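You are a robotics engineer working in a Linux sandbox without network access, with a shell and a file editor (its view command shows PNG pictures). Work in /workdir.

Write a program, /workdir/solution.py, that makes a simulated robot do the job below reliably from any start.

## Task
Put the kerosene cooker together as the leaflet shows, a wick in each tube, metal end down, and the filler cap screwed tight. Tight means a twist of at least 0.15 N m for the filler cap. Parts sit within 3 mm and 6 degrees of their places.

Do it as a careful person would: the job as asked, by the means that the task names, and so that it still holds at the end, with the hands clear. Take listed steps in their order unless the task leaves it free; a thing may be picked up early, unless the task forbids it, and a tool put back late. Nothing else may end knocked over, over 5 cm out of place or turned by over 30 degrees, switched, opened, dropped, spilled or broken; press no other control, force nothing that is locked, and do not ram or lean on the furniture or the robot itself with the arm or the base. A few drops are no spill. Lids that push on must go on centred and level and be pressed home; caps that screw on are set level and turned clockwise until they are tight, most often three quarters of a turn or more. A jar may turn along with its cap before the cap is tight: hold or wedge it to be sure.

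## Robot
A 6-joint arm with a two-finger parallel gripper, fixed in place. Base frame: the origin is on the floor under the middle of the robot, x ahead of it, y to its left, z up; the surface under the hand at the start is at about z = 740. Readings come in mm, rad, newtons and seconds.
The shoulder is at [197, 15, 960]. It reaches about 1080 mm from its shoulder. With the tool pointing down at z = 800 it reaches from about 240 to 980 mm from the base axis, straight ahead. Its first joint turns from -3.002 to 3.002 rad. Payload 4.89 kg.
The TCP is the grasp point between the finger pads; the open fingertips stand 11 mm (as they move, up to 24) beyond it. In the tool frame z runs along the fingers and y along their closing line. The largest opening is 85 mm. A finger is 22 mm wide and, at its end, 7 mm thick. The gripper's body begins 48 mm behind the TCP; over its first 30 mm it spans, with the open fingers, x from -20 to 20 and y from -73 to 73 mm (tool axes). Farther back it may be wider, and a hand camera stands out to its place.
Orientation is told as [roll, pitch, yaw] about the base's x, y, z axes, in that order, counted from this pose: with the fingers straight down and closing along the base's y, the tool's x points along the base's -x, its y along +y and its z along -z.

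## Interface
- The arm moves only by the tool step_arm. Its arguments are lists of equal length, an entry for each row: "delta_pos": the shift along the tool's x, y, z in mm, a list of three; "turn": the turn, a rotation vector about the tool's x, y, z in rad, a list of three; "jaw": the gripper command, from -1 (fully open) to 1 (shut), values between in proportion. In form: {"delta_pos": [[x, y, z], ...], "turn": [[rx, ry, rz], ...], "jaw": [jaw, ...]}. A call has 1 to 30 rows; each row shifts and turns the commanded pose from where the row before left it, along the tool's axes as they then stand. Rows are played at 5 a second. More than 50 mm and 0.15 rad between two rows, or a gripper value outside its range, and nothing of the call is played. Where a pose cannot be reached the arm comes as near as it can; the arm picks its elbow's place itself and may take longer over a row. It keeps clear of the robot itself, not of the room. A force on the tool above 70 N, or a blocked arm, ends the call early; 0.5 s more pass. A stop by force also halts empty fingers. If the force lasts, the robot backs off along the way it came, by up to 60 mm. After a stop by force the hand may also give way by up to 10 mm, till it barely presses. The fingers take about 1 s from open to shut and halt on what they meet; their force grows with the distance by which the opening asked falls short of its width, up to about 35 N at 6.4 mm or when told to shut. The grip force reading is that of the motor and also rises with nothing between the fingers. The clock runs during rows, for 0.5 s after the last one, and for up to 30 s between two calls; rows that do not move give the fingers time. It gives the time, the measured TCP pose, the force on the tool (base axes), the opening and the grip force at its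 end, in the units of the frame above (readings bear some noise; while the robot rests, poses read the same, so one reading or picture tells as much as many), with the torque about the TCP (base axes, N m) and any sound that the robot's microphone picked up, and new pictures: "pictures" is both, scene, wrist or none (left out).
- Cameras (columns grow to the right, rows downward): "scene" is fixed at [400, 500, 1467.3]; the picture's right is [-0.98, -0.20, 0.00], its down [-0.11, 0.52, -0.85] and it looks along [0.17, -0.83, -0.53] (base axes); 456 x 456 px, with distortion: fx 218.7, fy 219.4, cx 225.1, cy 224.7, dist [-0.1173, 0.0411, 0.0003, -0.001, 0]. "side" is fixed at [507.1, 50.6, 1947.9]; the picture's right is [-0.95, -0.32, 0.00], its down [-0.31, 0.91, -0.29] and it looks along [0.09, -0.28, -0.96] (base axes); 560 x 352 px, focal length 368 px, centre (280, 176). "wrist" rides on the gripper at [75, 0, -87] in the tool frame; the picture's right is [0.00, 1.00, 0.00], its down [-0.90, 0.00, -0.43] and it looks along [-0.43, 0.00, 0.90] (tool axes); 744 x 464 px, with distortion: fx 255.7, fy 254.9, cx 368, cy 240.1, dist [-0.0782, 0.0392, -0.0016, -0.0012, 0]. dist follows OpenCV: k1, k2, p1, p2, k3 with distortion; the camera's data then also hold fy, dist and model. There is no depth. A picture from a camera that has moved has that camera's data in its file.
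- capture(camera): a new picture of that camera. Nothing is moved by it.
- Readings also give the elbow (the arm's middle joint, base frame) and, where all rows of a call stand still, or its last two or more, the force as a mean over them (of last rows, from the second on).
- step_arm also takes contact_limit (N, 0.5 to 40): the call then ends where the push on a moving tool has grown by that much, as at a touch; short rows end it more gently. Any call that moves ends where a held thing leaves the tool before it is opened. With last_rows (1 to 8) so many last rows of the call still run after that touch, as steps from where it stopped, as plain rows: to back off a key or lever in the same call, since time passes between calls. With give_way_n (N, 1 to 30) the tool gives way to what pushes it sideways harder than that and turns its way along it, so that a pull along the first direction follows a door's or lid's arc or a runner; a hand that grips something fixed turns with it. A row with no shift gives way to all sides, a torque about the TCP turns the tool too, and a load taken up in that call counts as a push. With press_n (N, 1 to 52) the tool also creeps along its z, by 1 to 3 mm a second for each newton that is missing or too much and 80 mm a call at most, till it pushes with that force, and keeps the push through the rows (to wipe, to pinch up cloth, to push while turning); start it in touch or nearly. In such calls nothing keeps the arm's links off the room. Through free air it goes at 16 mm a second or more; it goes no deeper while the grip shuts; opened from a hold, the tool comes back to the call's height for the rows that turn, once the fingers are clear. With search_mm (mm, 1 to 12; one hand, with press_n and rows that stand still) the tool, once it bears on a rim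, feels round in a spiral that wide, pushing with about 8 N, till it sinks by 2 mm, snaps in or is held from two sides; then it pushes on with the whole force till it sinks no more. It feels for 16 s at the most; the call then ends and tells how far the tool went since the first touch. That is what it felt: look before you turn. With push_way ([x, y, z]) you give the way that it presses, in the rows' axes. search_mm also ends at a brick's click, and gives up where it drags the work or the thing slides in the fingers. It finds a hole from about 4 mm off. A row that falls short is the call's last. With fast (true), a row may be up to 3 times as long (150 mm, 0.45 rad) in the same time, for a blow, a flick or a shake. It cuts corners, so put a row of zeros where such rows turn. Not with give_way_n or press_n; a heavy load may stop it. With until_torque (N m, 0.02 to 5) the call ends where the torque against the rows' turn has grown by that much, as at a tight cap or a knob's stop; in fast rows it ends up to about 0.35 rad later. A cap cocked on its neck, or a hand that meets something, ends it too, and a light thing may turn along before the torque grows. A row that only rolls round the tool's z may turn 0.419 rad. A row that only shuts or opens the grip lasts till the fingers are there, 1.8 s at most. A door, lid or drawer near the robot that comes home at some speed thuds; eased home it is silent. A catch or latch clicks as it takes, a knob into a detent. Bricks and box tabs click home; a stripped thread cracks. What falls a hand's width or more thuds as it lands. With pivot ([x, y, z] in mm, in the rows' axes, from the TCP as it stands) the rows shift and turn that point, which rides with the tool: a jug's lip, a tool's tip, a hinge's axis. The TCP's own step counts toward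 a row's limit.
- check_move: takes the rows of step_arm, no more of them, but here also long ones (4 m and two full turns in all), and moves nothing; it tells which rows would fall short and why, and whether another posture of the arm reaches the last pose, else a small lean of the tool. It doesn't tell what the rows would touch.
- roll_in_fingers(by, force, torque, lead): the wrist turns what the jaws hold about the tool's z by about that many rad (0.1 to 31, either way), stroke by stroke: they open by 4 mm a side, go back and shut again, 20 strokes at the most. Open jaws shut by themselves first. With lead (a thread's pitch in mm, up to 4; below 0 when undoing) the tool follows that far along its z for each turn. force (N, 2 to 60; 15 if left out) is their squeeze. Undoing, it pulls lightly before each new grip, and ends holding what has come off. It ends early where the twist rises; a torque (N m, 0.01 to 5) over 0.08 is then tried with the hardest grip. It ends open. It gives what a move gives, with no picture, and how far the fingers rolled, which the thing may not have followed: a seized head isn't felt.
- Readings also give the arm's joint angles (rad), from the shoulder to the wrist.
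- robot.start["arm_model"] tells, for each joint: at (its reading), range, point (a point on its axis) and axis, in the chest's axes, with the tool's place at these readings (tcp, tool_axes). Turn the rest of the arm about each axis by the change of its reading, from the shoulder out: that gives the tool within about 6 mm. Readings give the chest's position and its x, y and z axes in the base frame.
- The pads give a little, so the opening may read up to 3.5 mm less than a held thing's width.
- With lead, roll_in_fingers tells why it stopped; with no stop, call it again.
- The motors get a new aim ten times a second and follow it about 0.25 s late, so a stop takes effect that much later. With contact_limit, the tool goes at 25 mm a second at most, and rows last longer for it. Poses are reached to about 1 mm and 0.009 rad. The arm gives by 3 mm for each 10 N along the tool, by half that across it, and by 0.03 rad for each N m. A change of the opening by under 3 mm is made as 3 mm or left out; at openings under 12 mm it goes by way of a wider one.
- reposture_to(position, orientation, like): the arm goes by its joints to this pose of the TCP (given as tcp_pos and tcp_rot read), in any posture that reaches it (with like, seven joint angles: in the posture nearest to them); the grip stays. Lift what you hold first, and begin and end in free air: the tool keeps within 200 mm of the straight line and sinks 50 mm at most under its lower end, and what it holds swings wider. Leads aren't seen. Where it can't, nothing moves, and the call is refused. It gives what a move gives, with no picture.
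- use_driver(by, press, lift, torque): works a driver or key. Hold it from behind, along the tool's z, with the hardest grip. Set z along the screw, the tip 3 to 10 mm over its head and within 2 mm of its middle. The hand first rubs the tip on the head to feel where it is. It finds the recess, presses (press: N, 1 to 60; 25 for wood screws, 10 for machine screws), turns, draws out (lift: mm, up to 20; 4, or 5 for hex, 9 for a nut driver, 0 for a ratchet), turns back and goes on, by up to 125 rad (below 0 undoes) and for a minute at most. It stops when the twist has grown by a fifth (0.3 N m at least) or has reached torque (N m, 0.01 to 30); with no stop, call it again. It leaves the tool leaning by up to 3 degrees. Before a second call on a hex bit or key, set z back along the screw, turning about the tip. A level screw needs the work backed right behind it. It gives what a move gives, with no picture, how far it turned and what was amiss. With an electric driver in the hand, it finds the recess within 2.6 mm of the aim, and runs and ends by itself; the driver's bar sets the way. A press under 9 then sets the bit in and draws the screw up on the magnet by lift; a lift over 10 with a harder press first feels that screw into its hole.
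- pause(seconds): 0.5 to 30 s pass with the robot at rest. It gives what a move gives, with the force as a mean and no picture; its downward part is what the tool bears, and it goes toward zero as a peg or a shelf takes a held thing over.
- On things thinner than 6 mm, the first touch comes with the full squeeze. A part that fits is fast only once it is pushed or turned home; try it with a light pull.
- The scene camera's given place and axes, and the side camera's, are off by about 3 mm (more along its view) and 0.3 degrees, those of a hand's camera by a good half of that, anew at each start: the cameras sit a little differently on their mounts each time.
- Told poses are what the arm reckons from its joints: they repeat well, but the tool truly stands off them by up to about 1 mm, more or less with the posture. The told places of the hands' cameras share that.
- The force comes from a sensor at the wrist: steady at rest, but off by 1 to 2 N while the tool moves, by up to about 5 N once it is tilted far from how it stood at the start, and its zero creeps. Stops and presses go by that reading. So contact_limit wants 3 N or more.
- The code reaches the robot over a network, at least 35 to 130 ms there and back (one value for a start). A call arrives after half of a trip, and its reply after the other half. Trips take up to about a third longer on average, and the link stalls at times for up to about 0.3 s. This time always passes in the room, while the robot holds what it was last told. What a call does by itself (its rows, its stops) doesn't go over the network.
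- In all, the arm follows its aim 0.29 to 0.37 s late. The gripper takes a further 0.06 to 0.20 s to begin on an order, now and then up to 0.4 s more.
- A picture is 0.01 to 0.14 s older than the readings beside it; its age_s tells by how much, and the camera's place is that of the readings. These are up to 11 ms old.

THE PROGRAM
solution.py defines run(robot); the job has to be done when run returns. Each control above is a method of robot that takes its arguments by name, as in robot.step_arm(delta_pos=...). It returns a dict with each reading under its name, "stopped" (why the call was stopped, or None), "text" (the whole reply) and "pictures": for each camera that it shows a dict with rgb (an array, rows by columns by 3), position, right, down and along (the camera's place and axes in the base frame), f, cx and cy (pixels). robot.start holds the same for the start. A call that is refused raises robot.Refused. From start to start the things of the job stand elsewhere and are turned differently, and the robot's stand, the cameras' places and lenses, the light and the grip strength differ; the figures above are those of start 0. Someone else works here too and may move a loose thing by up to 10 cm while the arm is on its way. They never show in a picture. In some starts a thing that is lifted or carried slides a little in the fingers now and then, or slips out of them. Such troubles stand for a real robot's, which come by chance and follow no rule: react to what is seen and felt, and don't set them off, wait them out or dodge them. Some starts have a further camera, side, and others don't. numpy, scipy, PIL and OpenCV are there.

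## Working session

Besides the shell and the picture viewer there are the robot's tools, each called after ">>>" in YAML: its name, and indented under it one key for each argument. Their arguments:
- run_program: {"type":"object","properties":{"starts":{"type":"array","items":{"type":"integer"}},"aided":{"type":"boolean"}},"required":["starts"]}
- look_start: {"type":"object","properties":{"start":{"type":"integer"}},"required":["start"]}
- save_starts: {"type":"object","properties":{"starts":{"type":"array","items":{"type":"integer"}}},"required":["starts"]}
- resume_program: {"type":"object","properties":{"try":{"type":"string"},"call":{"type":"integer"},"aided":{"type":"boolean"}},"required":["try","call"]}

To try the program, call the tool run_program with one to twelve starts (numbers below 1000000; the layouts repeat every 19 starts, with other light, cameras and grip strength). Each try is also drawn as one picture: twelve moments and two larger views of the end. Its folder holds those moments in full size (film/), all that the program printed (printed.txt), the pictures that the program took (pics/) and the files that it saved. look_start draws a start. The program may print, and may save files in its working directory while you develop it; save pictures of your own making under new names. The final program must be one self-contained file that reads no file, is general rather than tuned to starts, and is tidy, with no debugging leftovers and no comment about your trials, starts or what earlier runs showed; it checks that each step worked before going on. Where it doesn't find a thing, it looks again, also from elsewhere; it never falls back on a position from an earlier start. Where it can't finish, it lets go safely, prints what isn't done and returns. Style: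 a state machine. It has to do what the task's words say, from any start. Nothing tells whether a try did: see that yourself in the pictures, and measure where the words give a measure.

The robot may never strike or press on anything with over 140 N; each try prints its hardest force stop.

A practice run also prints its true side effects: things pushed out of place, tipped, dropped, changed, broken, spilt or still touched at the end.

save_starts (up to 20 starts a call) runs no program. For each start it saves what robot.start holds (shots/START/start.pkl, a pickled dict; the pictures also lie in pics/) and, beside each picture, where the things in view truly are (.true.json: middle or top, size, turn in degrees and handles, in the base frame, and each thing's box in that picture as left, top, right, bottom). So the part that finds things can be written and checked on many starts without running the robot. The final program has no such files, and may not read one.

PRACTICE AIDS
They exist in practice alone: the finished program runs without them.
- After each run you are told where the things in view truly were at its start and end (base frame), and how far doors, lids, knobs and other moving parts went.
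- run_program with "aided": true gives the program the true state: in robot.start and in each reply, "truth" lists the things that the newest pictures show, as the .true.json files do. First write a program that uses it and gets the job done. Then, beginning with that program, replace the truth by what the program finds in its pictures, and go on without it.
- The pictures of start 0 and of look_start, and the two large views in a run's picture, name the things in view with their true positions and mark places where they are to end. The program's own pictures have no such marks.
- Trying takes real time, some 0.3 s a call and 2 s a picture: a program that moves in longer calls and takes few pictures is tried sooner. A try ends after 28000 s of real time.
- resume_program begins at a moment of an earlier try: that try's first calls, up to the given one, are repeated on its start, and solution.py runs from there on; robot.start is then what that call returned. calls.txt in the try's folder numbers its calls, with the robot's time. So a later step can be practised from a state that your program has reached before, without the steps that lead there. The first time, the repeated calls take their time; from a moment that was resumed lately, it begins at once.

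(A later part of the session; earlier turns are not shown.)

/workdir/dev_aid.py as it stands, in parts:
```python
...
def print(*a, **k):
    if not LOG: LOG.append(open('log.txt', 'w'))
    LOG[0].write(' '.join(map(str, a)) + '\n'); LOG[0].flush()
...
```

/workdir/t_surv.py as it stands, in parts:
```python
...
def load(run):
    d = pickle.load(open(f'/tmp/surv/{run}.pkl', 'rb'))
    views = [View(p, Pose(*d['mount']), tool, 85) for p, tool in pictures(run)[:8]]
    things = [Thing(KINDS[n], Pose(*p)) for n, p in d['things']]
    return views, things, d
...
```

View /tmp/six.png

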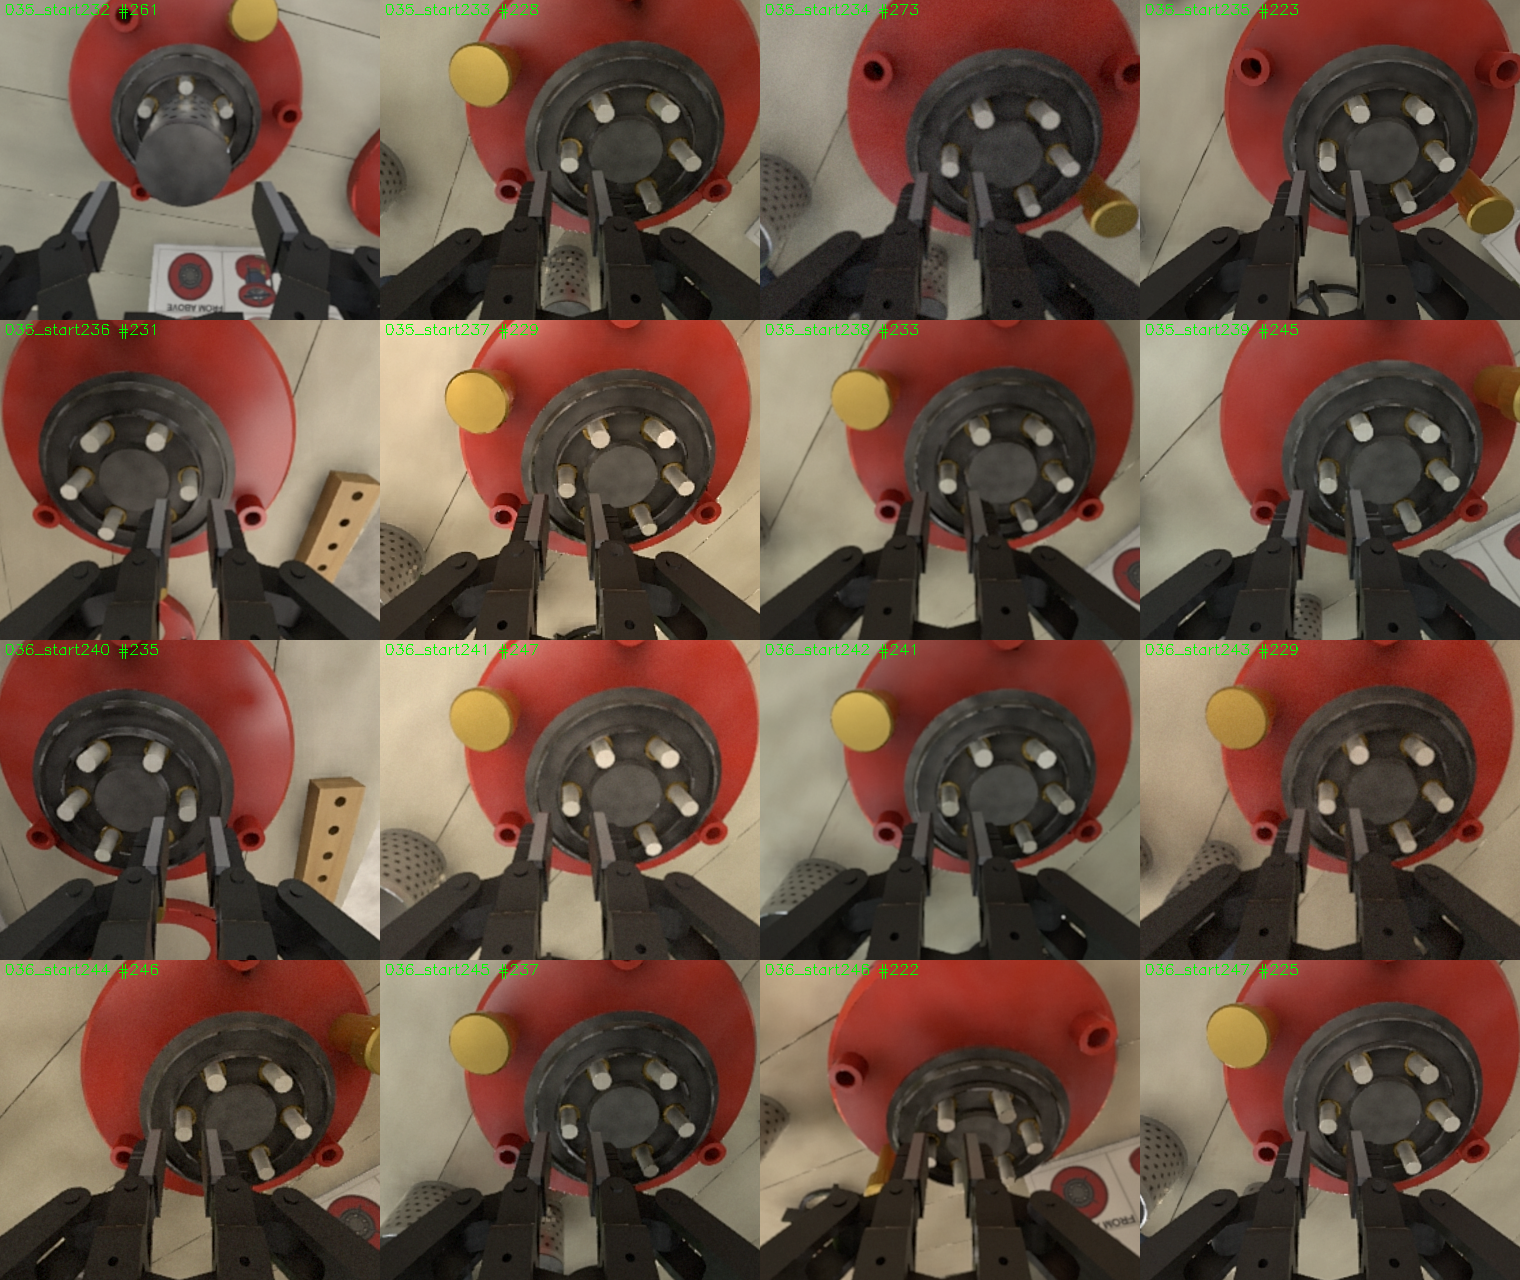

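View /tmp/five.png

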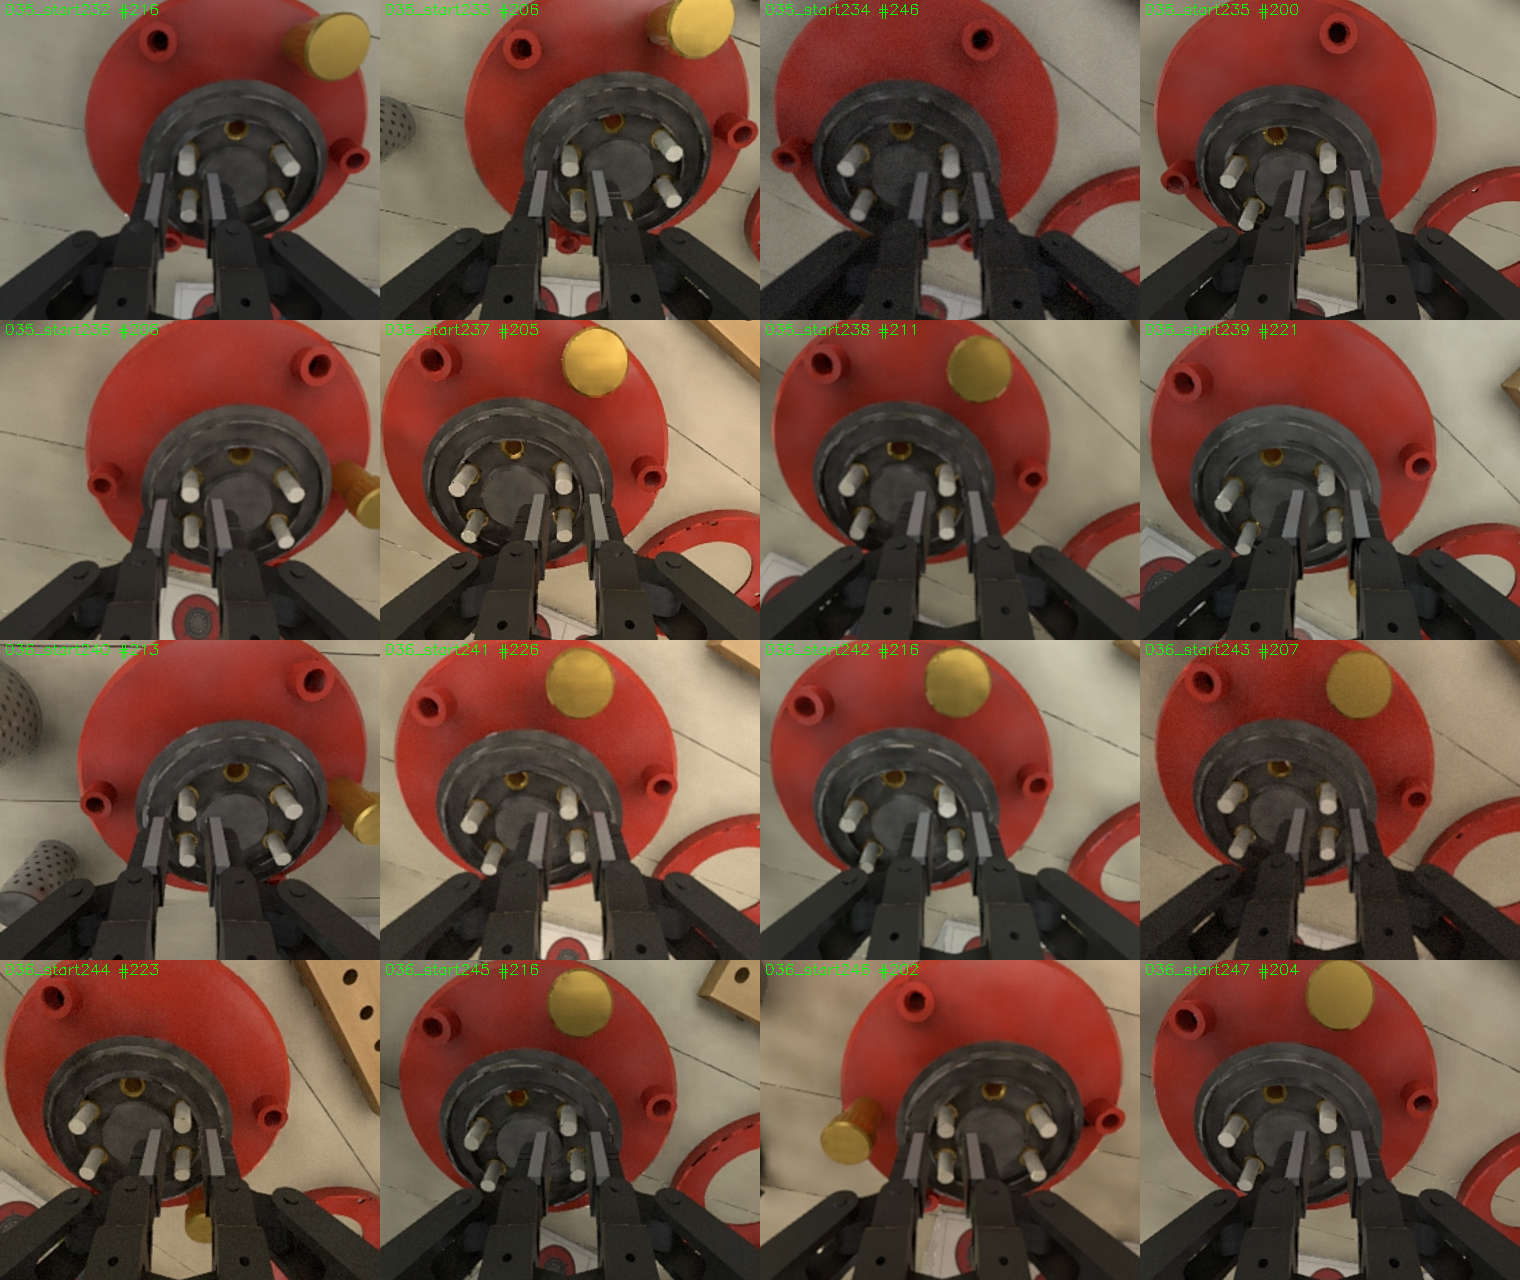

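>>> run_program:
  starts: [248,249,250,251,252,253,254,255]
  aided: false

```text
start 248: the program ran to its end; ended at 1080 s after 410 calls; force stops 0; side effects: none; picture: runs/037_start248/film.png
truly, at the start (base frame, mm): stove tank middle [683.0, -399.0, 791.0], turned 136.0 degrees; stove wick middle [631.0, -106.0, 777.0], turned -135.0 degrees; stove wick middle [607.0, -130.0, 777.0], turned -135.0 degrees; stove wick middle [583.0, -154.0, 777.0], turned -135.0 degrees; stove wick middle [559.0, -178.0, 777.0], turned -135.0 degrees; stove wick middle [535.0, -202.0, 777.0], turned -135.0 degrees; stove wick middle [511.0, -226.0, 777.0], turned -135.0 degrees; inner burner sleeve middle [465.0, -500.0, 782.0], turned -110.0 degrees; outer burner sleeve middle [397.0, -411.0, 780.0], turned -134.0 degrees; heat shield middle [312.0, -556.0, 785.0], turned 68.0 degrees; stove leg middle [836.0, 74.0, 828.0], turned -139.0 degrees; stove leg middle [803.0, 44.0, 828.0], turned -139.0 degrees; stove leg middle [769.0, 15.0, 828.0], turned -139.0 degrees; top ring middle [934.0, -99.0, 749.0], turned 36.0 degrees; pot grate middle [441.0, -735.0, 754.0], turned -70.0 degrees; fuel strainer middle [284.0, -423.0, 754.0], turned 46.0 degrees
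truly, at the end (base frame, mm): stove tank middle [683.0, -399.0, 791.0], turned 136.0 degrees; inner burner sleeve middle [482.0, -492.0, 768.0], turned -63.0 degrees; outer burner sleeve middle [397.0, -411.0, 780.0], turned -134.0 degrees; heat shield middle [312.0, -556.0, 785.0], turned 68.0 degrees; stove leg middle [836.0, 74.0, 828.0], turned -139.0 degrees; stove leg middle [803.0, 44.0, 828.0], turned -139.0 degrees; stove leg middle [769.0, 15.0, 828.0], turned -139.0 degrees; top ring middle [934.0, -99.0, 749.0], turned 36.0 degrees; pot grate middle [441.0, -735.0, 754.0], turned -70.0 degrees; fuel strainer middle [752.0, -328.0, 828.0], turned 37.0 degrees; filler cap middle [751.0, -328.0, 839.0], turned -34.0 degrees; wick holder middle [571.0, -166.0, 753.0], turned -135.0 degrees
Setback: the filler cap did not go in.
Setback: the inner sleeve slipped out.
Setback: the inner sleeve has fallen over.
Setback: the inner sleeve slipped out.
Setback: the inner sleeve has fallen over.
Setback: the fingers missed the inner sleeve.
Setback: the inner sleeve has fallen over.
Setback: the hand met something.
Setback: the inner sleeve has fallen over.
Setback: the fingers missed the inner sleeve.
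Setback: the inner sleeve has fallen over.
Setback: the hand met something.
Setback: the inner sleeve has fallen over.
Setback: the fingers missed the inner sleeve.
Setback: the inner sleeve has fallen over.
Setback: the hand met something.
Setback: the inner sleeve has fallen over.
Setback: the fingers missed the inner sleeve.
Stopped: the fingers missed the inner sleeve. Not put in: inner sleeve, outer sleeve, heat shield, leg, leg, leg, top ring, grate.

start 249: the program ran to its end; ended at 812 s after 378 calls; force stops 0; side effects: none; picture: runs/037_start249/film.png
truly, at the start (base frame, mm): stove tank middle [777.0, -333.0, 791.0], turned -141.0 degrees; stove wick middle [831.0, -23.0, 777.0], turned -133.0 degrees; stove wick middle [738.0, -123.0, 777.0], turned -133.0 degrees; stove wick middle [715.0, -148.0, 777.0], turned -133.0 degrees; inner burner sleeve middle [721.0, -555.0, 782.0], turned 45.0 degrees; outer burner sleeve middle [496.0, -416.0, 780.0], turned 1.0 degrees; heat shield middle [340.0, -562.0, 785.0], turned -15.0 degrees; stove leg middle [979.0, 128.0, 828.0], turned -143.0 degrees; stove leg middle [943.0, 101.0, 828.0], turned -143.0 degrees; stove leg middle [907.0, 74.0, 828.0], turned -143.0 degrees; top ring middle [993.0, -111.0, 749.0], turned -136.0 degrees; pot grate middle [604.0, -661.0, 754.0], turned 127.0 degrees; fuel strainer middle [582.0, -272.0, 754.0], turned -93.0 degrees; filler cap middle [634.0, -225.0, 748.0], turned -15.0 degrees; wick holder middle [773.0, -86.0, 753.0], turned -133.0 degrees
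truly, at the end (base frame, mm): stove tank middle [777.0, -333.0, 791.0], turned -141.0 degrees; stove wick middle [743.0, -321.0, 826.0], turned 130.0 degrees; stove wick middle [772.0, -297.0, 826.0], turned 159.0 degrees; stove wick middle [750.0, -356.0, 826.0], turned 159.0 degrees; inner burner sleeve middle [777.0, -333.0, 877.0], turned 64.0 degrees; outer burner sleeve middle [776.0, -334.0, 875.0], turned 20.0 degrees; heat shield middle [777.0, -334.0, 880.0], turned 23.0 degrees; stove leg middle [679.0, -350.0, 875.0], turned -163.0 degrees; stove leg middle [812.0, -240.0, 875.0], turned 120.0 degrees; stove leg middle [840.0, -411.0, 875.0], turned -111.0 degrees; top ring middle [777.0, -335.0, 949.0], turned -140.0 degrees; pot grate middle [776.0, -334.0, 951.0], turned 175.0 degrees; fuel strainer middle [714.0, -258.0, 828.0], turned -84.0 degrees; filler cap middle [715.0, -257.0, 839.0], turned -30.0 degrees; wick holder middle [773.0, -86.0, 753.0], turned -133.0 degrees; leaflet middle [1150.0, -355.0, 873.0], turned -136.0 degrees
The cooker is put together and its filler cap is tight.

start 250: the program ran to its end; ended at 840 s after 387 calls; force stops 0; side effects: none; picture: runs/037_start250/film.png
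truly, at the start (base frame, mm): stove tank middle [679.0, -219.0, 791.0], turned -137.0 degrees; stove wick middle [683.0, 41.0, 777.0], turned -144.0 degrees; stove wick middle [655.0, 21.0, 777.0], turned -144.0 degrees; stove wick middle [627.0, 1.0, 777.0], turned -144.0 degrees; stove wick middle [600.0, -19.0, 777.0], turned -144.0 degrees; stove wick middle [572.0, -38.0, 777.0], turned -144.0 degrees; stove wick middle [544.0, -58.0, 777.0], turned -144.0 degrees; inner burner sleeve middle [609.0, -421.0, 782.0], turned 33.0 degrees; outer burner sleeve middle [433.0, -298.0, 780.0], turned -139.0 degrees; heat shield middle [257.0, -437.0, 785.0], turned -135.0 degrees; stove leg middle [867.0, 215.0, 828.0], turned -147.0 degrees; stove leg middle [830.0, 191.0, 828.0], turned -147.0 degrees; stove leg middle [792.0, 166.0, 828.0], turned -147.0 degrees; top ring middle [945.0, 27.0, 749.0], turned 48.0 degrees; pot grate middle [452.0, -555.0, 754.0], turned -6.0 degrees; fuel strainer middle [551.0, -386.0, 754.0], turned 146.0 degrees
truly, at the end (base frame, mm): stove tank middle [679.0, -219.0, 791.0], turned -137.0 degrees; stove wick middle [645.0, -209.0, 826.0], turned 114.0 degrees; stove wick middle [671.0, -183.0, 826.0], turned 163.0 degrees; stove wick middle [653.0, -243.0, 826.0], turned -178.0 degrees; inner burner sleeve middle [679.0, -219.0, 877.0], turned 55.0 degrees; outer burner sleeve middle [679.0, -219.0, 875.0], turned -116.0 degrees; heat shield middle [678.0, -218.0, 880.0], turned -81.0 degrees; stove leg middle [582.0, -242.0, 875.0], turned -156.0 degrees; stove leg middle [708.0, -122.0, 875.0], turned 113.0 degrees; stove leg middle [747.0, -291.0, 875.0], turned -177.0 degrees; top ring middle [679.0, -220.0, 949.0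], turned -16.0 degrees; pot grate middle [680.0, -219.0, 952.0], turned 89.0 degrees; fuel strainer middle [611.0, -148.0, 828.0], turned 160.0 degrees; filler cap middle [611.0, -147.0, 839.0], turned 84.0 degrees; wick holder middle [613.0, -9.0, 753.0], turned -144.0 degrees; leaflet middle [1020.0, -373.0, 873.0], turned -137.0 degrees
Setback: the top ring slipped out.
The cooker is put together and its filler cap is tight.

start 251: the program ran to its end; ended at 846 s after 384 calls; force stops 0; side effects: none; picture: runs/037_start251/film.png
truly, at the start (base frame, mm): stove tank middle [782.0, -273.0, 791.0], turned -152.0 degrees; stove wick middle [802.0, 34.0, 777.0], turned -128.0 degrees; stove wick middle [781.0, 8.0, 777.0], turned -128.0 degrees; stove wick middle [759.0, -19.0, 777.0], turned -128.0 degrees; inner burner sleeve middle [553.0, -206.0, 782.0], turned -46.0 degrees; outer burner sleeve middle [485.0, -305.0, 780.0], turned -126.0 degrees; heat shield middle [425.0, -482.0, 785.0], turned 81.0 degrees; stove leg middle [1014.0, 178.0, 828.0], turned -150.0 degrees; stove leg middle [975.0, 156.0, 828.0], turned -150.0 degrees; stove leg middle [936.0, 133.0, 828.0], turned -150.0 degrees; top ring middle [1062.0, -37.0, 749.0], turned -129.0 degrees; pot grate middle [595.0, -622.0, 754.0], turned -152.0 degrees; fuel strainer middle [599.0, -137.0, 754.0], turned 26.0 degrees; filler cap middle [642.0, -458.0, 748.0], turned -101.0 degrees
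truly, at the end (base frame, mm): stove tank middle [782.0, -273.0, 791.0], turned -153.0 degrees; stove wick middle [752.0, -254.0, 826.0], turned -73.0 degrees; stove wick middle [751.0, -290.0, 826.0], turned 147.0 degrees; stove wick middle [784.0, -237.0, 826.0], turned 148.0 degrees; inner burner sleeve middle [782.0, -274.0, 878.0], turned -44.0 degrees; outer burner sleeve middle [782.0, -274.0, 875.0], turned -98.0 degrees; heat shield middle [782.0, -273.0, 880.0], turned 117.0 degrees; stove leg middle [683.0, -268.0, 875.0], turned -173.0 degrees; stove leg middle [836.0, -188.0, 875.0], turned 107.0 degrees; stove leg middle [829.0, -362.0, 875.0], turned 161.0 degrees; top ring middle [781.0, -272.0, 949.0], turned -152.0 degrees; pot grate middle [782.0, -273.0, 951.0], turned -107.0 degrees; fuel strainer middle [737.0, -187.0, 828.0], turned -1.0 degrees; filler cap middle [737.0, -186.0, 839.0], turned -102.0 degrees; leaflet middle [1155.0, -331.0, 873.0], turned -126.0 degrees
Setback: the top ring is hard to reach.
The cooker is put together and its filler cap is tight.

start 252: the program ran to its end; ended at 788 s after 364 calls; force stops 0; side effects: none; picture: runs/037_start252/film.png
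truly, at the start (base frame, mm): stove tank middle [710.0, -202.0, 791.0], turned -139.0 degrees; stove wick middle [769.0, 107.0, 777.0], turned -132.0 degrees; stove wick middle [746.0, 82.0, 777.0], turned -132.0 degrees; stove wick middle [723.0, 57.0, 777.0], turned -132.0 degrees; stove wick middle [700.0, 32.0, 777.0], turned -132.0 degrees; stove wick middle [677.0, 7.0, 777.0], turned -132.0 degrees; stove wick middle [655.0, -18.0, 777.0], turned -132.0 degrees; inner burner sleeve middle [603.0, -395.0, 782.0], turned -91.0 degrees; outer burner sleeve middle [425.0, -183.0, 780.0], turned -94.0 degrees; heat shield middle [324.0, -411.0, 785.0], turned 173.0 degrees; stove leg middle [929.0, 269.0, 828.0], turned -150.0 degrees; stove leg middle [890.0, 247.0, 828.0], turned -150.0 degrees; stove leg middle [851.0, 225.0, 828.0], turned -150.0 degrees; top ring middle [957.0, 18.0, 749.0], turned -52.0 degrees; pot grate middle [501.0, -560.0, 754.0], turned -73.0 degrees; fuel strainer middle [618.0, -61.0, 754.0], turned -74.0 degrees
truly, at the end (base frame, mm): stove tank middle [710.0, -202.0, 791.0], turned -139.0 degrees; stove wick middle [676.0, -191.0, 826.0], turned 121.0 degrees; stove wick middle [684.0, -226.0, 826.0], turned 161.0 degrees; stove wick middle [703.0, -167.0, 826.0], turned 164.0 degrees; inner burner sleeve middle [710.0, -202.0, 877.0], turned -69.0 degrees; outer burner sleeve middle [710.0, -201.0, 875.0], turned -85.0 degrees; heat shield middle [710.0, -202.0, 880.0], turned -134.0 degrees; stove leg middle [612.0, -222.0, 875.0], turned -173.0 degrees; stove leg middle [742.0, -107.0, 875.0], turned 105.0 degrees; stove leg middle [777.0, -277.0, 875.0], turned 122.0 degrees; top ring middle [710.0, -200.0, 949.0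], turned -18.0 degrees; pot grate middle [710.0, -201.0, 951.0], turned -3.0 degrees; fuel strainer middle [646.0, -128.0, 828.0], turned -6.0 degrees; filler cap middle [646.0, -128.0, 839.0], turned -122.0 degrees; leaflet middle [1041.0, -316.0, 873.0], turned -127.0 degrees; wick holder middle [712.0, 45.0, 753.0], turned -132.0 degrees
The cooker is put together and its filler cap is tight.

start 253: the program ran to its end; ended at 824 s after 381 calls; force stops 0; side effects: none; picture: runs/037_start253/film.png
truly, at the start (base frame, mm): stove tank middle [780.0, -209.0, 791.0], turned 48.0 degrees; stove wick middle [775.0, 111.0, 777.0], turned -132.0 degrees; stove wick middle [752.0, 86.0, 777.0], turned -132.0 degrees; stove wick middle [729.0, 60.0, 777.0], turned -132.0 degrees; stove wick middle [706.0, 35.0, 777.0], turned -132.0 degrees; stove wick middle [683.0, 10.0, 777.0], turned -132.0 degrees; stove wick middle [661.0, -15.0, 777.0], turned -132.0 degrees; inner burner sleeve middle [672.0, -398.0, 782.0], turned -110.0 degrees; outer burner sleeve middle [513.0, -251.0, 780.0], turned -135.0 degrees; heat shield middle [370.0, -401.0, 785.0], turned -141.0 degrees; stove leg middle [962.0, 277.0, 828.0], turned -136.0 degrees; stove leg middle [930.0, 245.0, 828.0], turned -136.0 degrees; stove leg middle [897.0, 214.0, 828.0], turned -136.0 degrees; top ring middle [992.0, 7.0, 749.0], turned -114.0 degrees; pot grate middle [546.0, -551.0, 754.0], turned 178.0 degrees; fuel strainer middle [610.0, -109.0, 754.0], turned 13.0 degrees
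truly, at the end (base frame, mm): stove tank middle [780.0, -209.0, 791.0], turned 48.0 degrees; stove wick middle [745.0, -202.0, 826.0], turned 128.0 degrees; stove wick middle [769.0, -175.0, 826.0], turned 157.0 degrees; stove wick middle [755.0, -236.0, 826.0], turned 158.0 degrees; inner burner sleeve middle [781.0, -210.0, 877.0], turned -93.0 degrees; outer burner sleeve middle [780.0, -210.0, 875.0], turned -116.0 degrees; heat shield middle [779.0, -210.0, 880.0], turned -101.0 degrees; stove leg middle [706.0, -142.0, 875.0], turned -162.0 degrees; stove leg middle [759.0, -307.0, 875.0], turned -102.0 degrees; stove leg middle [875.0, -178.0, 875.0], turned -172.0 degrees; top ring middle [779.0, -210.0, 949.0], turned 168.0 degrees; pot grate middle [780.0, -210.0, 952.0], turned -87.0 degrees; fuel strainer middle [852.0, -275.0, 828.0], turned 10.0 degrees; filler cap middle [852.0, -275.0, 839.0], turned 166.0 degrees; leaflet middle [1137.0, -273.0, 873.0], turned -125.0 degrees; wick holder middle [718.0, 48.0, 753.0], turned -132.0 degrees
The cooker is put together and its filler cap is tight.

start 254: the program ran to its end; ended at 921 s after 431 calls; force stops 0; side effects: none; picture: runs/037_start254/film.png
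truly, at the start (base frame, mm): stove tank middle [803.0, -184.0, 791.0], turned 47.0 degrees; stove wick middle [771.0, 94.0, 777.0], turned -137.0 degrees; stove wick middle [746.0, 70.0, 777.0], turned -137.0 degrees; stove wick middle [721.0, 47.0, 777.0], turned -137.0 degrees; stove wick middle [696.0, 24.0, 777.0], turned -137.0 degrees; stove wick middle [671.0, 1.0, 777.0], turned -137.0 degrees; stove wick middle [646.0, -22.0, 777.0], turned -137.0 degrees; inner burner sleeve middle [607.0, -332.0, 782.0], turned 159.0 degrees; outer burner sleeve middle [453.0, -264.0, 780.0], turned -48.0 degrees; heat shield middle [294.0, -510.0, 785.0], turned -105.0 degrees; stove leg middle [930.0, 192.0, 828.0], turned -151.0 degrees; stove leg middle [891.0, 170.0, 828.0], turned -151.0 degrees; stove leg middle [852.0, 148.0, 828.0], turned -151.0 degrees; top ring middle [1048.0, -12.0, 749.0], turned -142.0 degrees; pot grate middle [706.0, -500.0, 754.0], turned 98.0 degrees; fuel strainer middle [619.0, -138.0, 754.0], turned 1.0 degrees
truly, at the end (base frame, mm): stove tank middle [803.0, -184.0, 791.0], turned 47.0 degrees; stove wick middle [768.0, -177.0, 826.0], turned 127.0 degrees; stove wick middle [792.0, -150.0, 826.0], turned 179.0 degrees; stove wick middle [779.0, -211.0, 826.0], turned 168.0 degrees; inner burner sleeve middle [803.0, -185.0, 877.0], turned 170.0 degrees; outer burner sleeve middle [803.0, -185.0, 875.0], turned -30.0 degrees; heat shield middle [802.0, -185.0, 880.0], turned -59.0 degrees; stove leg middle [729.0, -117.0, 875.0], turned -172.0 degrees; stove leg middle [781.0, -282.0, 875.0], turned -112.0 degrees; stove leg middle [898.0, -154.0, 875.0], turned -178.0 degrees; top ring middle [803.0, -185.0, 949.0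], turned -72.0 degrees; pot grate middle [802.0, -184.0, 951.0], turned -177.0 degrees; fuel strainer middle [875.0, -251.0, 828.0], turned 2.0 degrees; filler cap middle [875.0, -251.0, 839.0], turned -145.0 degrees; wick holder middle [709.0, 36.0, 753.0], turned -137.0 degrees; leaflet middle [1146.0, -316.0, 873.0], turned -135.0 degrees
Setback: the strainer did not go in.
Setback: the wick slipped out.
Setback: the inner sleeve slipped out.
The cooker is put together and its filler cap is tight.

start 255: the program ran to its end; ended at 838 s after 392 calls; force stops 0; side effects: none; picture: runs/037_start255/film.png
truly, at the start (base frame, mm): stove tank middle [839.0, -223.0, 791.0], turned 148.0 degrees; stove wick middle [805.0, 68.0, 777.0], turned -129.0 degrees; stove wick middle [783.0, 41.0, 777.0], turned -129.0 degrees; stove wick middle [762.0, 15.0, 777.0], turned -129.0 degrees; stove wick middle [740.0, -11.0, 777.0], turned -129.0 degrees; stove wick middle [718.0, -37.0, 777.0], turned -129.0 degrees; stove wick middle [697.0, -64.0, 777.0], turned -129.0 degrees; inner burner sleeve middle [614.0, -304.0, 782.0], turned -39.0 degrees; outer burner sleeve middle [514.0, -354.0, 780.0], turned -45.0 degrees; heat shield middle [411.0, -461.0, 785.0], turned -115.0 degrees; stove leg middle [950.0, 182.0, 828.0], turned -136.0 degrees; stove leg middle [918.0, 150.0, 828.0], turned -136.0 degrees; stove leg middle [886.0, 119.0, 828.0], turned -136.0 degrees; top ring middle [1077.0, 12.0, 749.0], turned 166.0 degrees; pot grate middle [612.0, -626.0, 754.0], turned -4.0 degrees; fuel strainer middle [661.0, -117.0, 754.0], turned -44.0 degrees
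truly, at the end (base frame, mm): stove tank middle [839.0, -223.0, 791.0], turned 148.0 degrees; stove wick middle [809.0, -204.0, 826.0], turned -62.0 degrees; stove wick middle [838.0, -259.0, 826.0], turned -162.0 degrees; inner burner sleeve middle [839.0, -224.0, 877.0], turned -41.0 degrees; outer burner sleeve middle [840.0, -224.0, 875.0], turned -18.0 degrees; heat shield middle [839.0, -223.0, 880.0], turned -77.0 degrees; stove leg middle [793.0, -135.0, 875.0], turned 177.0 degrees; stove leg middle [786.0, -308.0, 875.0], turned -122.0 degrees; stove leg middle [939.0, -226.0, 875.0], turned -151.0 degrees; top ring middle [838.0, -223.0, 949.0], turned 148.0 degrees; pot grate middle [839.0, -223.0, 951.0], turned 103.0 degrees; fuel strainer middle [891.0, -141.0, 828.0], turned -78.0 degrees; filler cap middle [891.0, -140.0, 839.0], turned 3.0 degrees; wick holder middle [751.0, 2.0, 753.0], turned -129.0 degrees; leaflet middle [1175.0, -324.0, 873.0], turned -143.0 degrees
Setback: the top ring is hard to reach.
The cooker is put together and its filler cap is tight.
```

```bash
cd /workdir && ls runs/037_start248 && cat sh.sh lg.sh && sed -n '235,410p' runs/037_start248/calls.txt | cut -c1-150
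```

```text
calls.txt
film
film.png
pics
printed.txt
solution.py
#!/bin/bash
# sh.sh RUN_start from to [width] : log lines between two call numbers
cd /workdir; d=$(ls -d runs/${1/_start/_}* runs/$1* runs/${1/_/_start} 2>/dev/null | head -1)
awk -v a=$2 -v b=$3 '{n=($1=="!")?$3:$1} n>=a && n<=b' $d/log.txt | cut -c1-${4:-170}
#!/bin/bash
# lg.sh RUN : setbacks and stops of each start of a run
cd /workdir; for d in runs/$1_*; do echo "== $d $(tail -1 $d/log.txt | cut -c1-12) $(tail -1 $d/printed.txt | cut -c1-110)"; grep -E '!!|! call|! sound' $d/log.txt | sed -E 's/ p \[.*//; s/; the commanded.*//' | cut -c1-120 | head -${2:-8}; done
235 555.0 s step_arm
236 560.4 s step_arm
237 560.4 s capture
238 568.4 s step_arm
239 575.4 s step_arm
240 575.5 s capture
241 576.5 s step_arm
242 577.6 s step_arm
243 580.6 s step_arm
244 582.3 s step_arm
245 584.5 s step_arm
246 586.1 s step_arm
247 592.8 s step_arm
248 593.8 s step_arm
249 593.9 s capture
250 597.7 s step_arm
251 597.8 s capture
252 601.9 s step_arm
253 601.9 s capture
254 610.4 s step_arm
255 615.8 s step_arm
256 615.8 s capture
257 619.9 s step_arm
258 625.3 s step_arm
259 625.3 s capture
260 629.4 s step_arm
261 634.8 s step_arm
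262 634.8 s capture
263 640.2 s step_arm
264 647.1 s step_arm
265 647.1 s capture
266 648.2 s step_arm
267 649.2 s step_arm
268 650.3 s step_arm
269 651.4 s step_arm
270 652.5 s step_arm
271 653.5 s step_arm
272 660.2 s step_arm
273 661.2 s step_arm
274 661.3 s capture
275 665.1 s step_arm
276 665.2 s capture
277 669.3 s step_arm
278 669.3 s capture
279 685.5 s step_arm
280 685.5 s capture
281 689.4 s step_arm
282 689.4 s capture
283 693.5 s step_arm
284 693.5 s capture
285 701.8 s step_arm
286 707.2 s step_arm
287 707.2 s capture
288 711.3 s step_arm
289 716.7 s step_arm
290 716.8 s capture
291 720.8 s step_arm
292 726.2 s step_arm
293 726.2 s capture
294 731.5 s step_arm
295 738.1 s step_arm
296 744.8 s step_arm
297 745.8 s step_arm
298 745.9 s capture
299 749.7 s step_arm
300 749.8 s capture
301 753.9 s step_arm
302 753.9 s capture
303 763.0 s step_arm
304 763.0 s capture
305 766.9 s step_arm
306 766.9 s capture
307 771.0 s step_arm
308 771.0 s capture
309 781.2 s step_arm
310 788.0 s step_arm
311 788.1 s capture
312 789.2 s step_arm
313 790.2 s step_arm
314 791.3 s step_arm
315 792.4 s step_arm
316 793.5 s step_arm
317 794.5 s step_arm
318 801.2 s step_arm
319 802.2 s step_arm
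320 802.3 s capture
321 806.1 s step_arm
322 806.2 s capture
323 810.3 s step_arm
324 810.3 s capture
325 826.6 s step_arm
326 826.7 s capture
327 830.6 s step_arm
328 830.6 s capture
329 834.7 s step_arm
330 834.7 s capture
331 843.0 s step_arm
332 848.4 s step_arm
333 848.4 s capture
334 852.5 s step_arm
335 857.9 s step_arm
336 857.9 s capture
337 862.0 s step_arm
338 867.4 s step_arm
339 867.4 s capture
340 872.7 s step_arm
341 879.3 s step_arm
342 886.0 s step_arm
343 887.0 s step_arm
344 887.1 s capture
345 891.0 s step_arm
346 891.0 s capture
347 894.9 s step_arm
348 894.9 s capture
349 903.8 s step_arm
350 903.8 s capture
351 907.7 s step_arm
352 907.7 s capture
353 911.6 s step_arm
354 911.6 s capture
355 922.3 s step_arm
356 929.2 s step_arm
357 929.2 s capture
358 930.3 s step_arm
359 931.4 s step_arm
360 932.4 s step_arm
361 933.4 s step_arm
362 934.5 s step_arm
363 935.5 s step_arm
364 936.5 s step_arm
365 943.4 s step_arm
366 944.4 s step_arm
367 944.5 s capture
368 948.5 s step_arm
369 948.6 s capture
370 952.5 s step_arm
371 952.5 s capture
372 968.8 s step_arm
373 968.8 s capture
374 972.9 s step_arm
375 972.9 s capture
376 976.8 s step_arm
377 976.9 s capture
378 985.1 s step_arm
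379 990.5 s step_arm
380 990.5 s capture
381 994.8 s step_arm
382 1000.2 s step_arm
383 1000.2 s capture
384 1004.5 s step_arm
385 1009.9 s step_arm
386 1009.9 s capture
387 1015.3 s step_arm
388 1021.8 s step_arm
389 1028.5 s step_arm
390 1029.5 s step_arm
391 1029.6 s capture
392 1033.5 s step_arm
393 1033.5 s capture
394 1037.6 s step_arm
395 1037.6 s capture
396 1046.7 s step_arm
397 1046.8 s capture
398 1050.9 s step_arm
399 1050.9 s capture
400 1054.8 s step_arm
401 1054.8 s capture
402 1064.8 s step_arm
403 1071.7 s step_arm
404 1071.7 s capture
405 1072.8 s step_arm
406 1073.9 s step_arm
407 1075.0 s step_arm
408 1076.0 s step_arm
409 1077.1 s step_arm
410 1079.5 s step_arm
```

View /workdir/runs/037_start248/film.png

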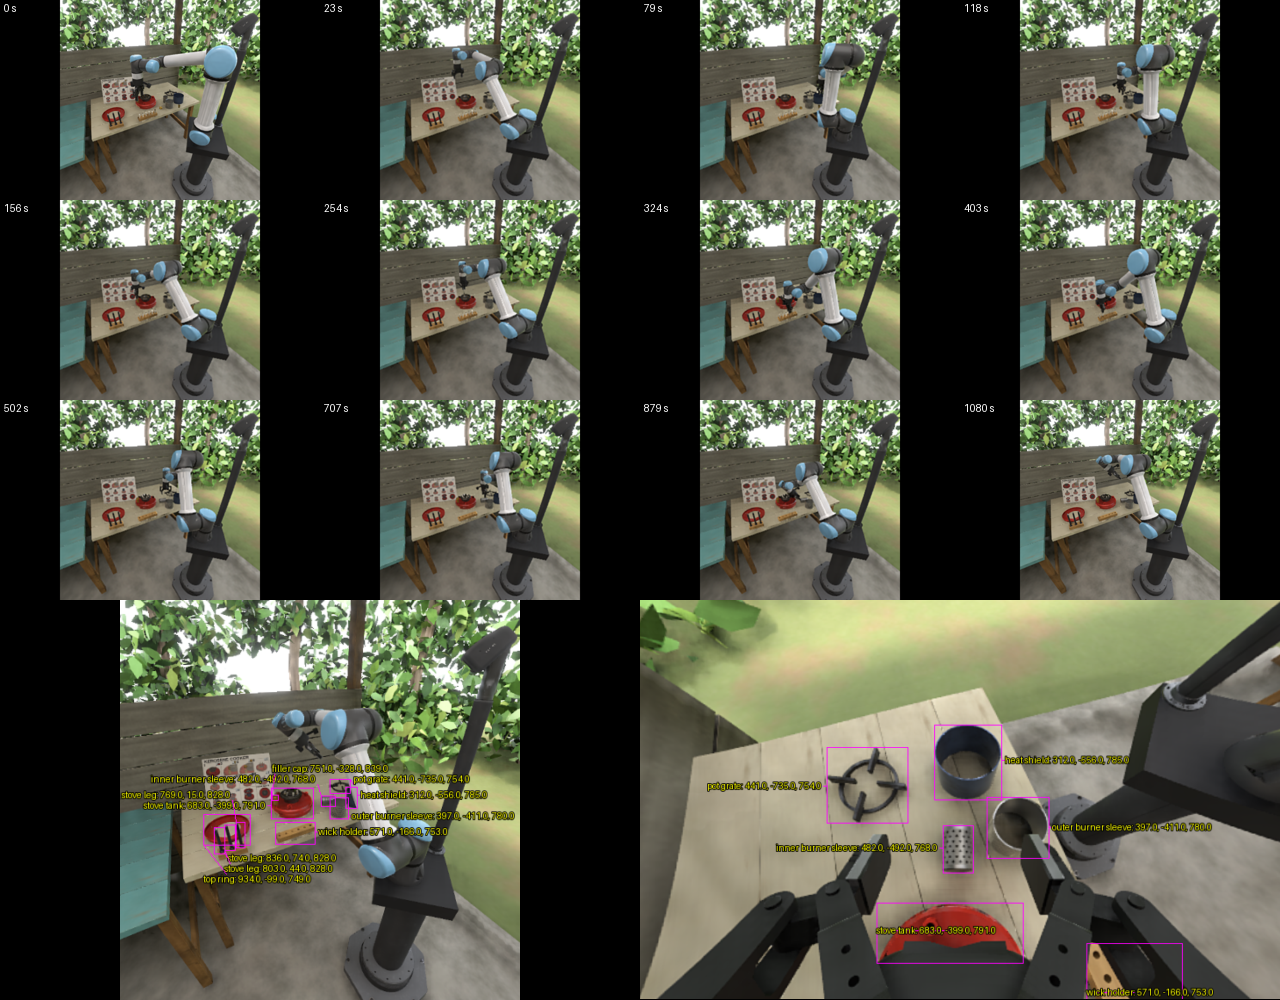

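```bash
cd /workdir && cat > t_pics.py <<'EOF'
import sys, glob, json, cv2, numpy as np
d = glob.glob(f'/workdir/runs/{sys.argv[1]}*')[0]; a, b = int(sys.argv[2]), int(sys.argv[3])
ims = []
for f in sorted(glob.glob(d + '/pics/*_wrist.json'), key=lambda f: int(f.split('/')[-1].split('_')[0])):
    n = int(f.split('/')[-1].split('_')[0])
    if not a <= n <= b: continue
    j = json.load(open(f)); down, along = np.array(j['down']), np.array(j['along'])
    x, z = -0.9 * down - 0.43 * along, -0.43 * down + 0.9 * along
    tcp = np.array(j['position']) - 75 * x + 87 * z
    print(n, tcp.round(), 'z', z.round(2), 'y', np.round(j['right'], 2))
    im = cv2.imread(f[:-4] + 'png')[40:440, 130:610]
    im = cv2.resize((255 * (im / 255) ** 0.8).astype(np.uint8), None, fx=.66, fy=.66, interpolation=cv2.INTER_AREA)
    cv2.putText(im, '#%d' % n, (4, 14), 0, 0.5, (0, 255, 0))
    ims.append(im)
while len(ims) % 5: ims.append(ims[0] * 0)
cv2.imwrite('/tmp/a.png', np.vstack([np.hstack(ims[i:i + 5]) for i in range(0, len(ims), 5)]))
EOF
python3 t_pics.py 037_start248 215 312; sed -n '210,235p' runs/037_start248/calls.txt | tr '\n' ';'
```

```text
225 [ 659. -375.  942.] z [-0.01 -0.01 -1.  ] y [-0.72  0.69 -0.  ]
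229 [ 657. -375.  917.] z [ 0.01 -0.01 -1.  ] y [-0.72  0.69 -0.01]
231 [ 657. -375.  870.] z [ 0.01 -0.01 -1.  ] y [-0.72  0.69 -0.01]
234 [ 657. -376.  901.] z [ 0.01 -0.01 -1.  ] y [-0.72  0.69 -0.01]
237 [ 465. -502.  861.] z [-0.  0. -1.] y [ 0.87  0.5  -0.  ]
249 [ 466. -501.  866.] z [-0. -0. -1.] y [ 0.52 -0.86  0.  ]
253 [ 465. -501.  865.] z [ 0. -0. -1.] y [0.89 0.45 0.  ]
256 [ 465. -502.  865.] z [ 0.  0. -1.] y [-0.39  0.92 -0.  ]
258 [ 465. -501. 1040.] z [-0. -0. -1.] y [ 0.51 -0.86 -0.  ]
260 [ 465. -501. 1040.] z [ 0. -0. -1.] y [ 0.89  0.45 -0.  ]
262 [ 465. -501. 1040.] z [-0. -0. -1.] y [-0.38  0.92 -0.  ]
266 [ 495. -484.  841.] z [ 0. -0. -1.] y [ 0.56 -0.83  0.  ]
269 [ 494. -484.  841.] z [-0.  0. -1.] y [0.87 0.5  0.  ]
272 [ 494. -484.  841.] z [-0. -0. -1.] y [-0.44  0.9  -0.  ]
276 [ 518. -489.  818.] z [-0.43  0.09 -0.89] y [-0.43  0.85  0.29]
285 [ 495. -485. 1040.] z [-0.  0. -1.] y [ 0.56 -0.83 -0.  ]
287 [ 494. -485. 1040.] z [-0. -0. -1.] y [ 0.86  0.5  -0.  ]
290 [ 494. -485. 1040.] z [-0. -0. -1.] y [-0.44  0.9   0.  ]
293 [ 480. -495.  842.] z [ 0.  0. -1.] y [ 0.54 -0.84 -0.  ]
296 [ 480. -495.  842.] z [ 0. -0. -1.] y [ 0.88  0.48 -0.  ]
300 [ 480. -496.  842.] z [ 0.  0. -1.] y [-0.41  0.91  0.  ]
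303 [ 530. -469.  808.] z [-0.63 -0.32 -0.71] y [-0.46  0.89  0.  ]
312 [ 534. -469. 1039.] z [-0.02 -0.01 -1.  ] y [ 0.6  -0.8  -0.01]
210 480.2 s step_arm;211 481.7 s step_arm;212 483.4 s step_arm;213 485.5 s step_arm;214 489.3 s step_arm;215 493.8 s step_arm;216 493.8 s capture;217 497.9 s step_arm;218 502.4 s step_arm;219 502.4 s capture;220 506.5 s step_arm;221 510.9 s step_arm;222 511.0 s capture;223 519.3 s step_arm;224 519.3 s capture;225 523.4 s step_arm;226 523.4 s capture;227 527.3 s step_arm;228 527.4 s capture;229 535.6 s step_arm;230 540.9 s step_arm;231 541.0 s capture;232 545.2 s step_arm;233 550.6 s step_arm;234 550.7 s capture;235 555.0 s step_arm;
```

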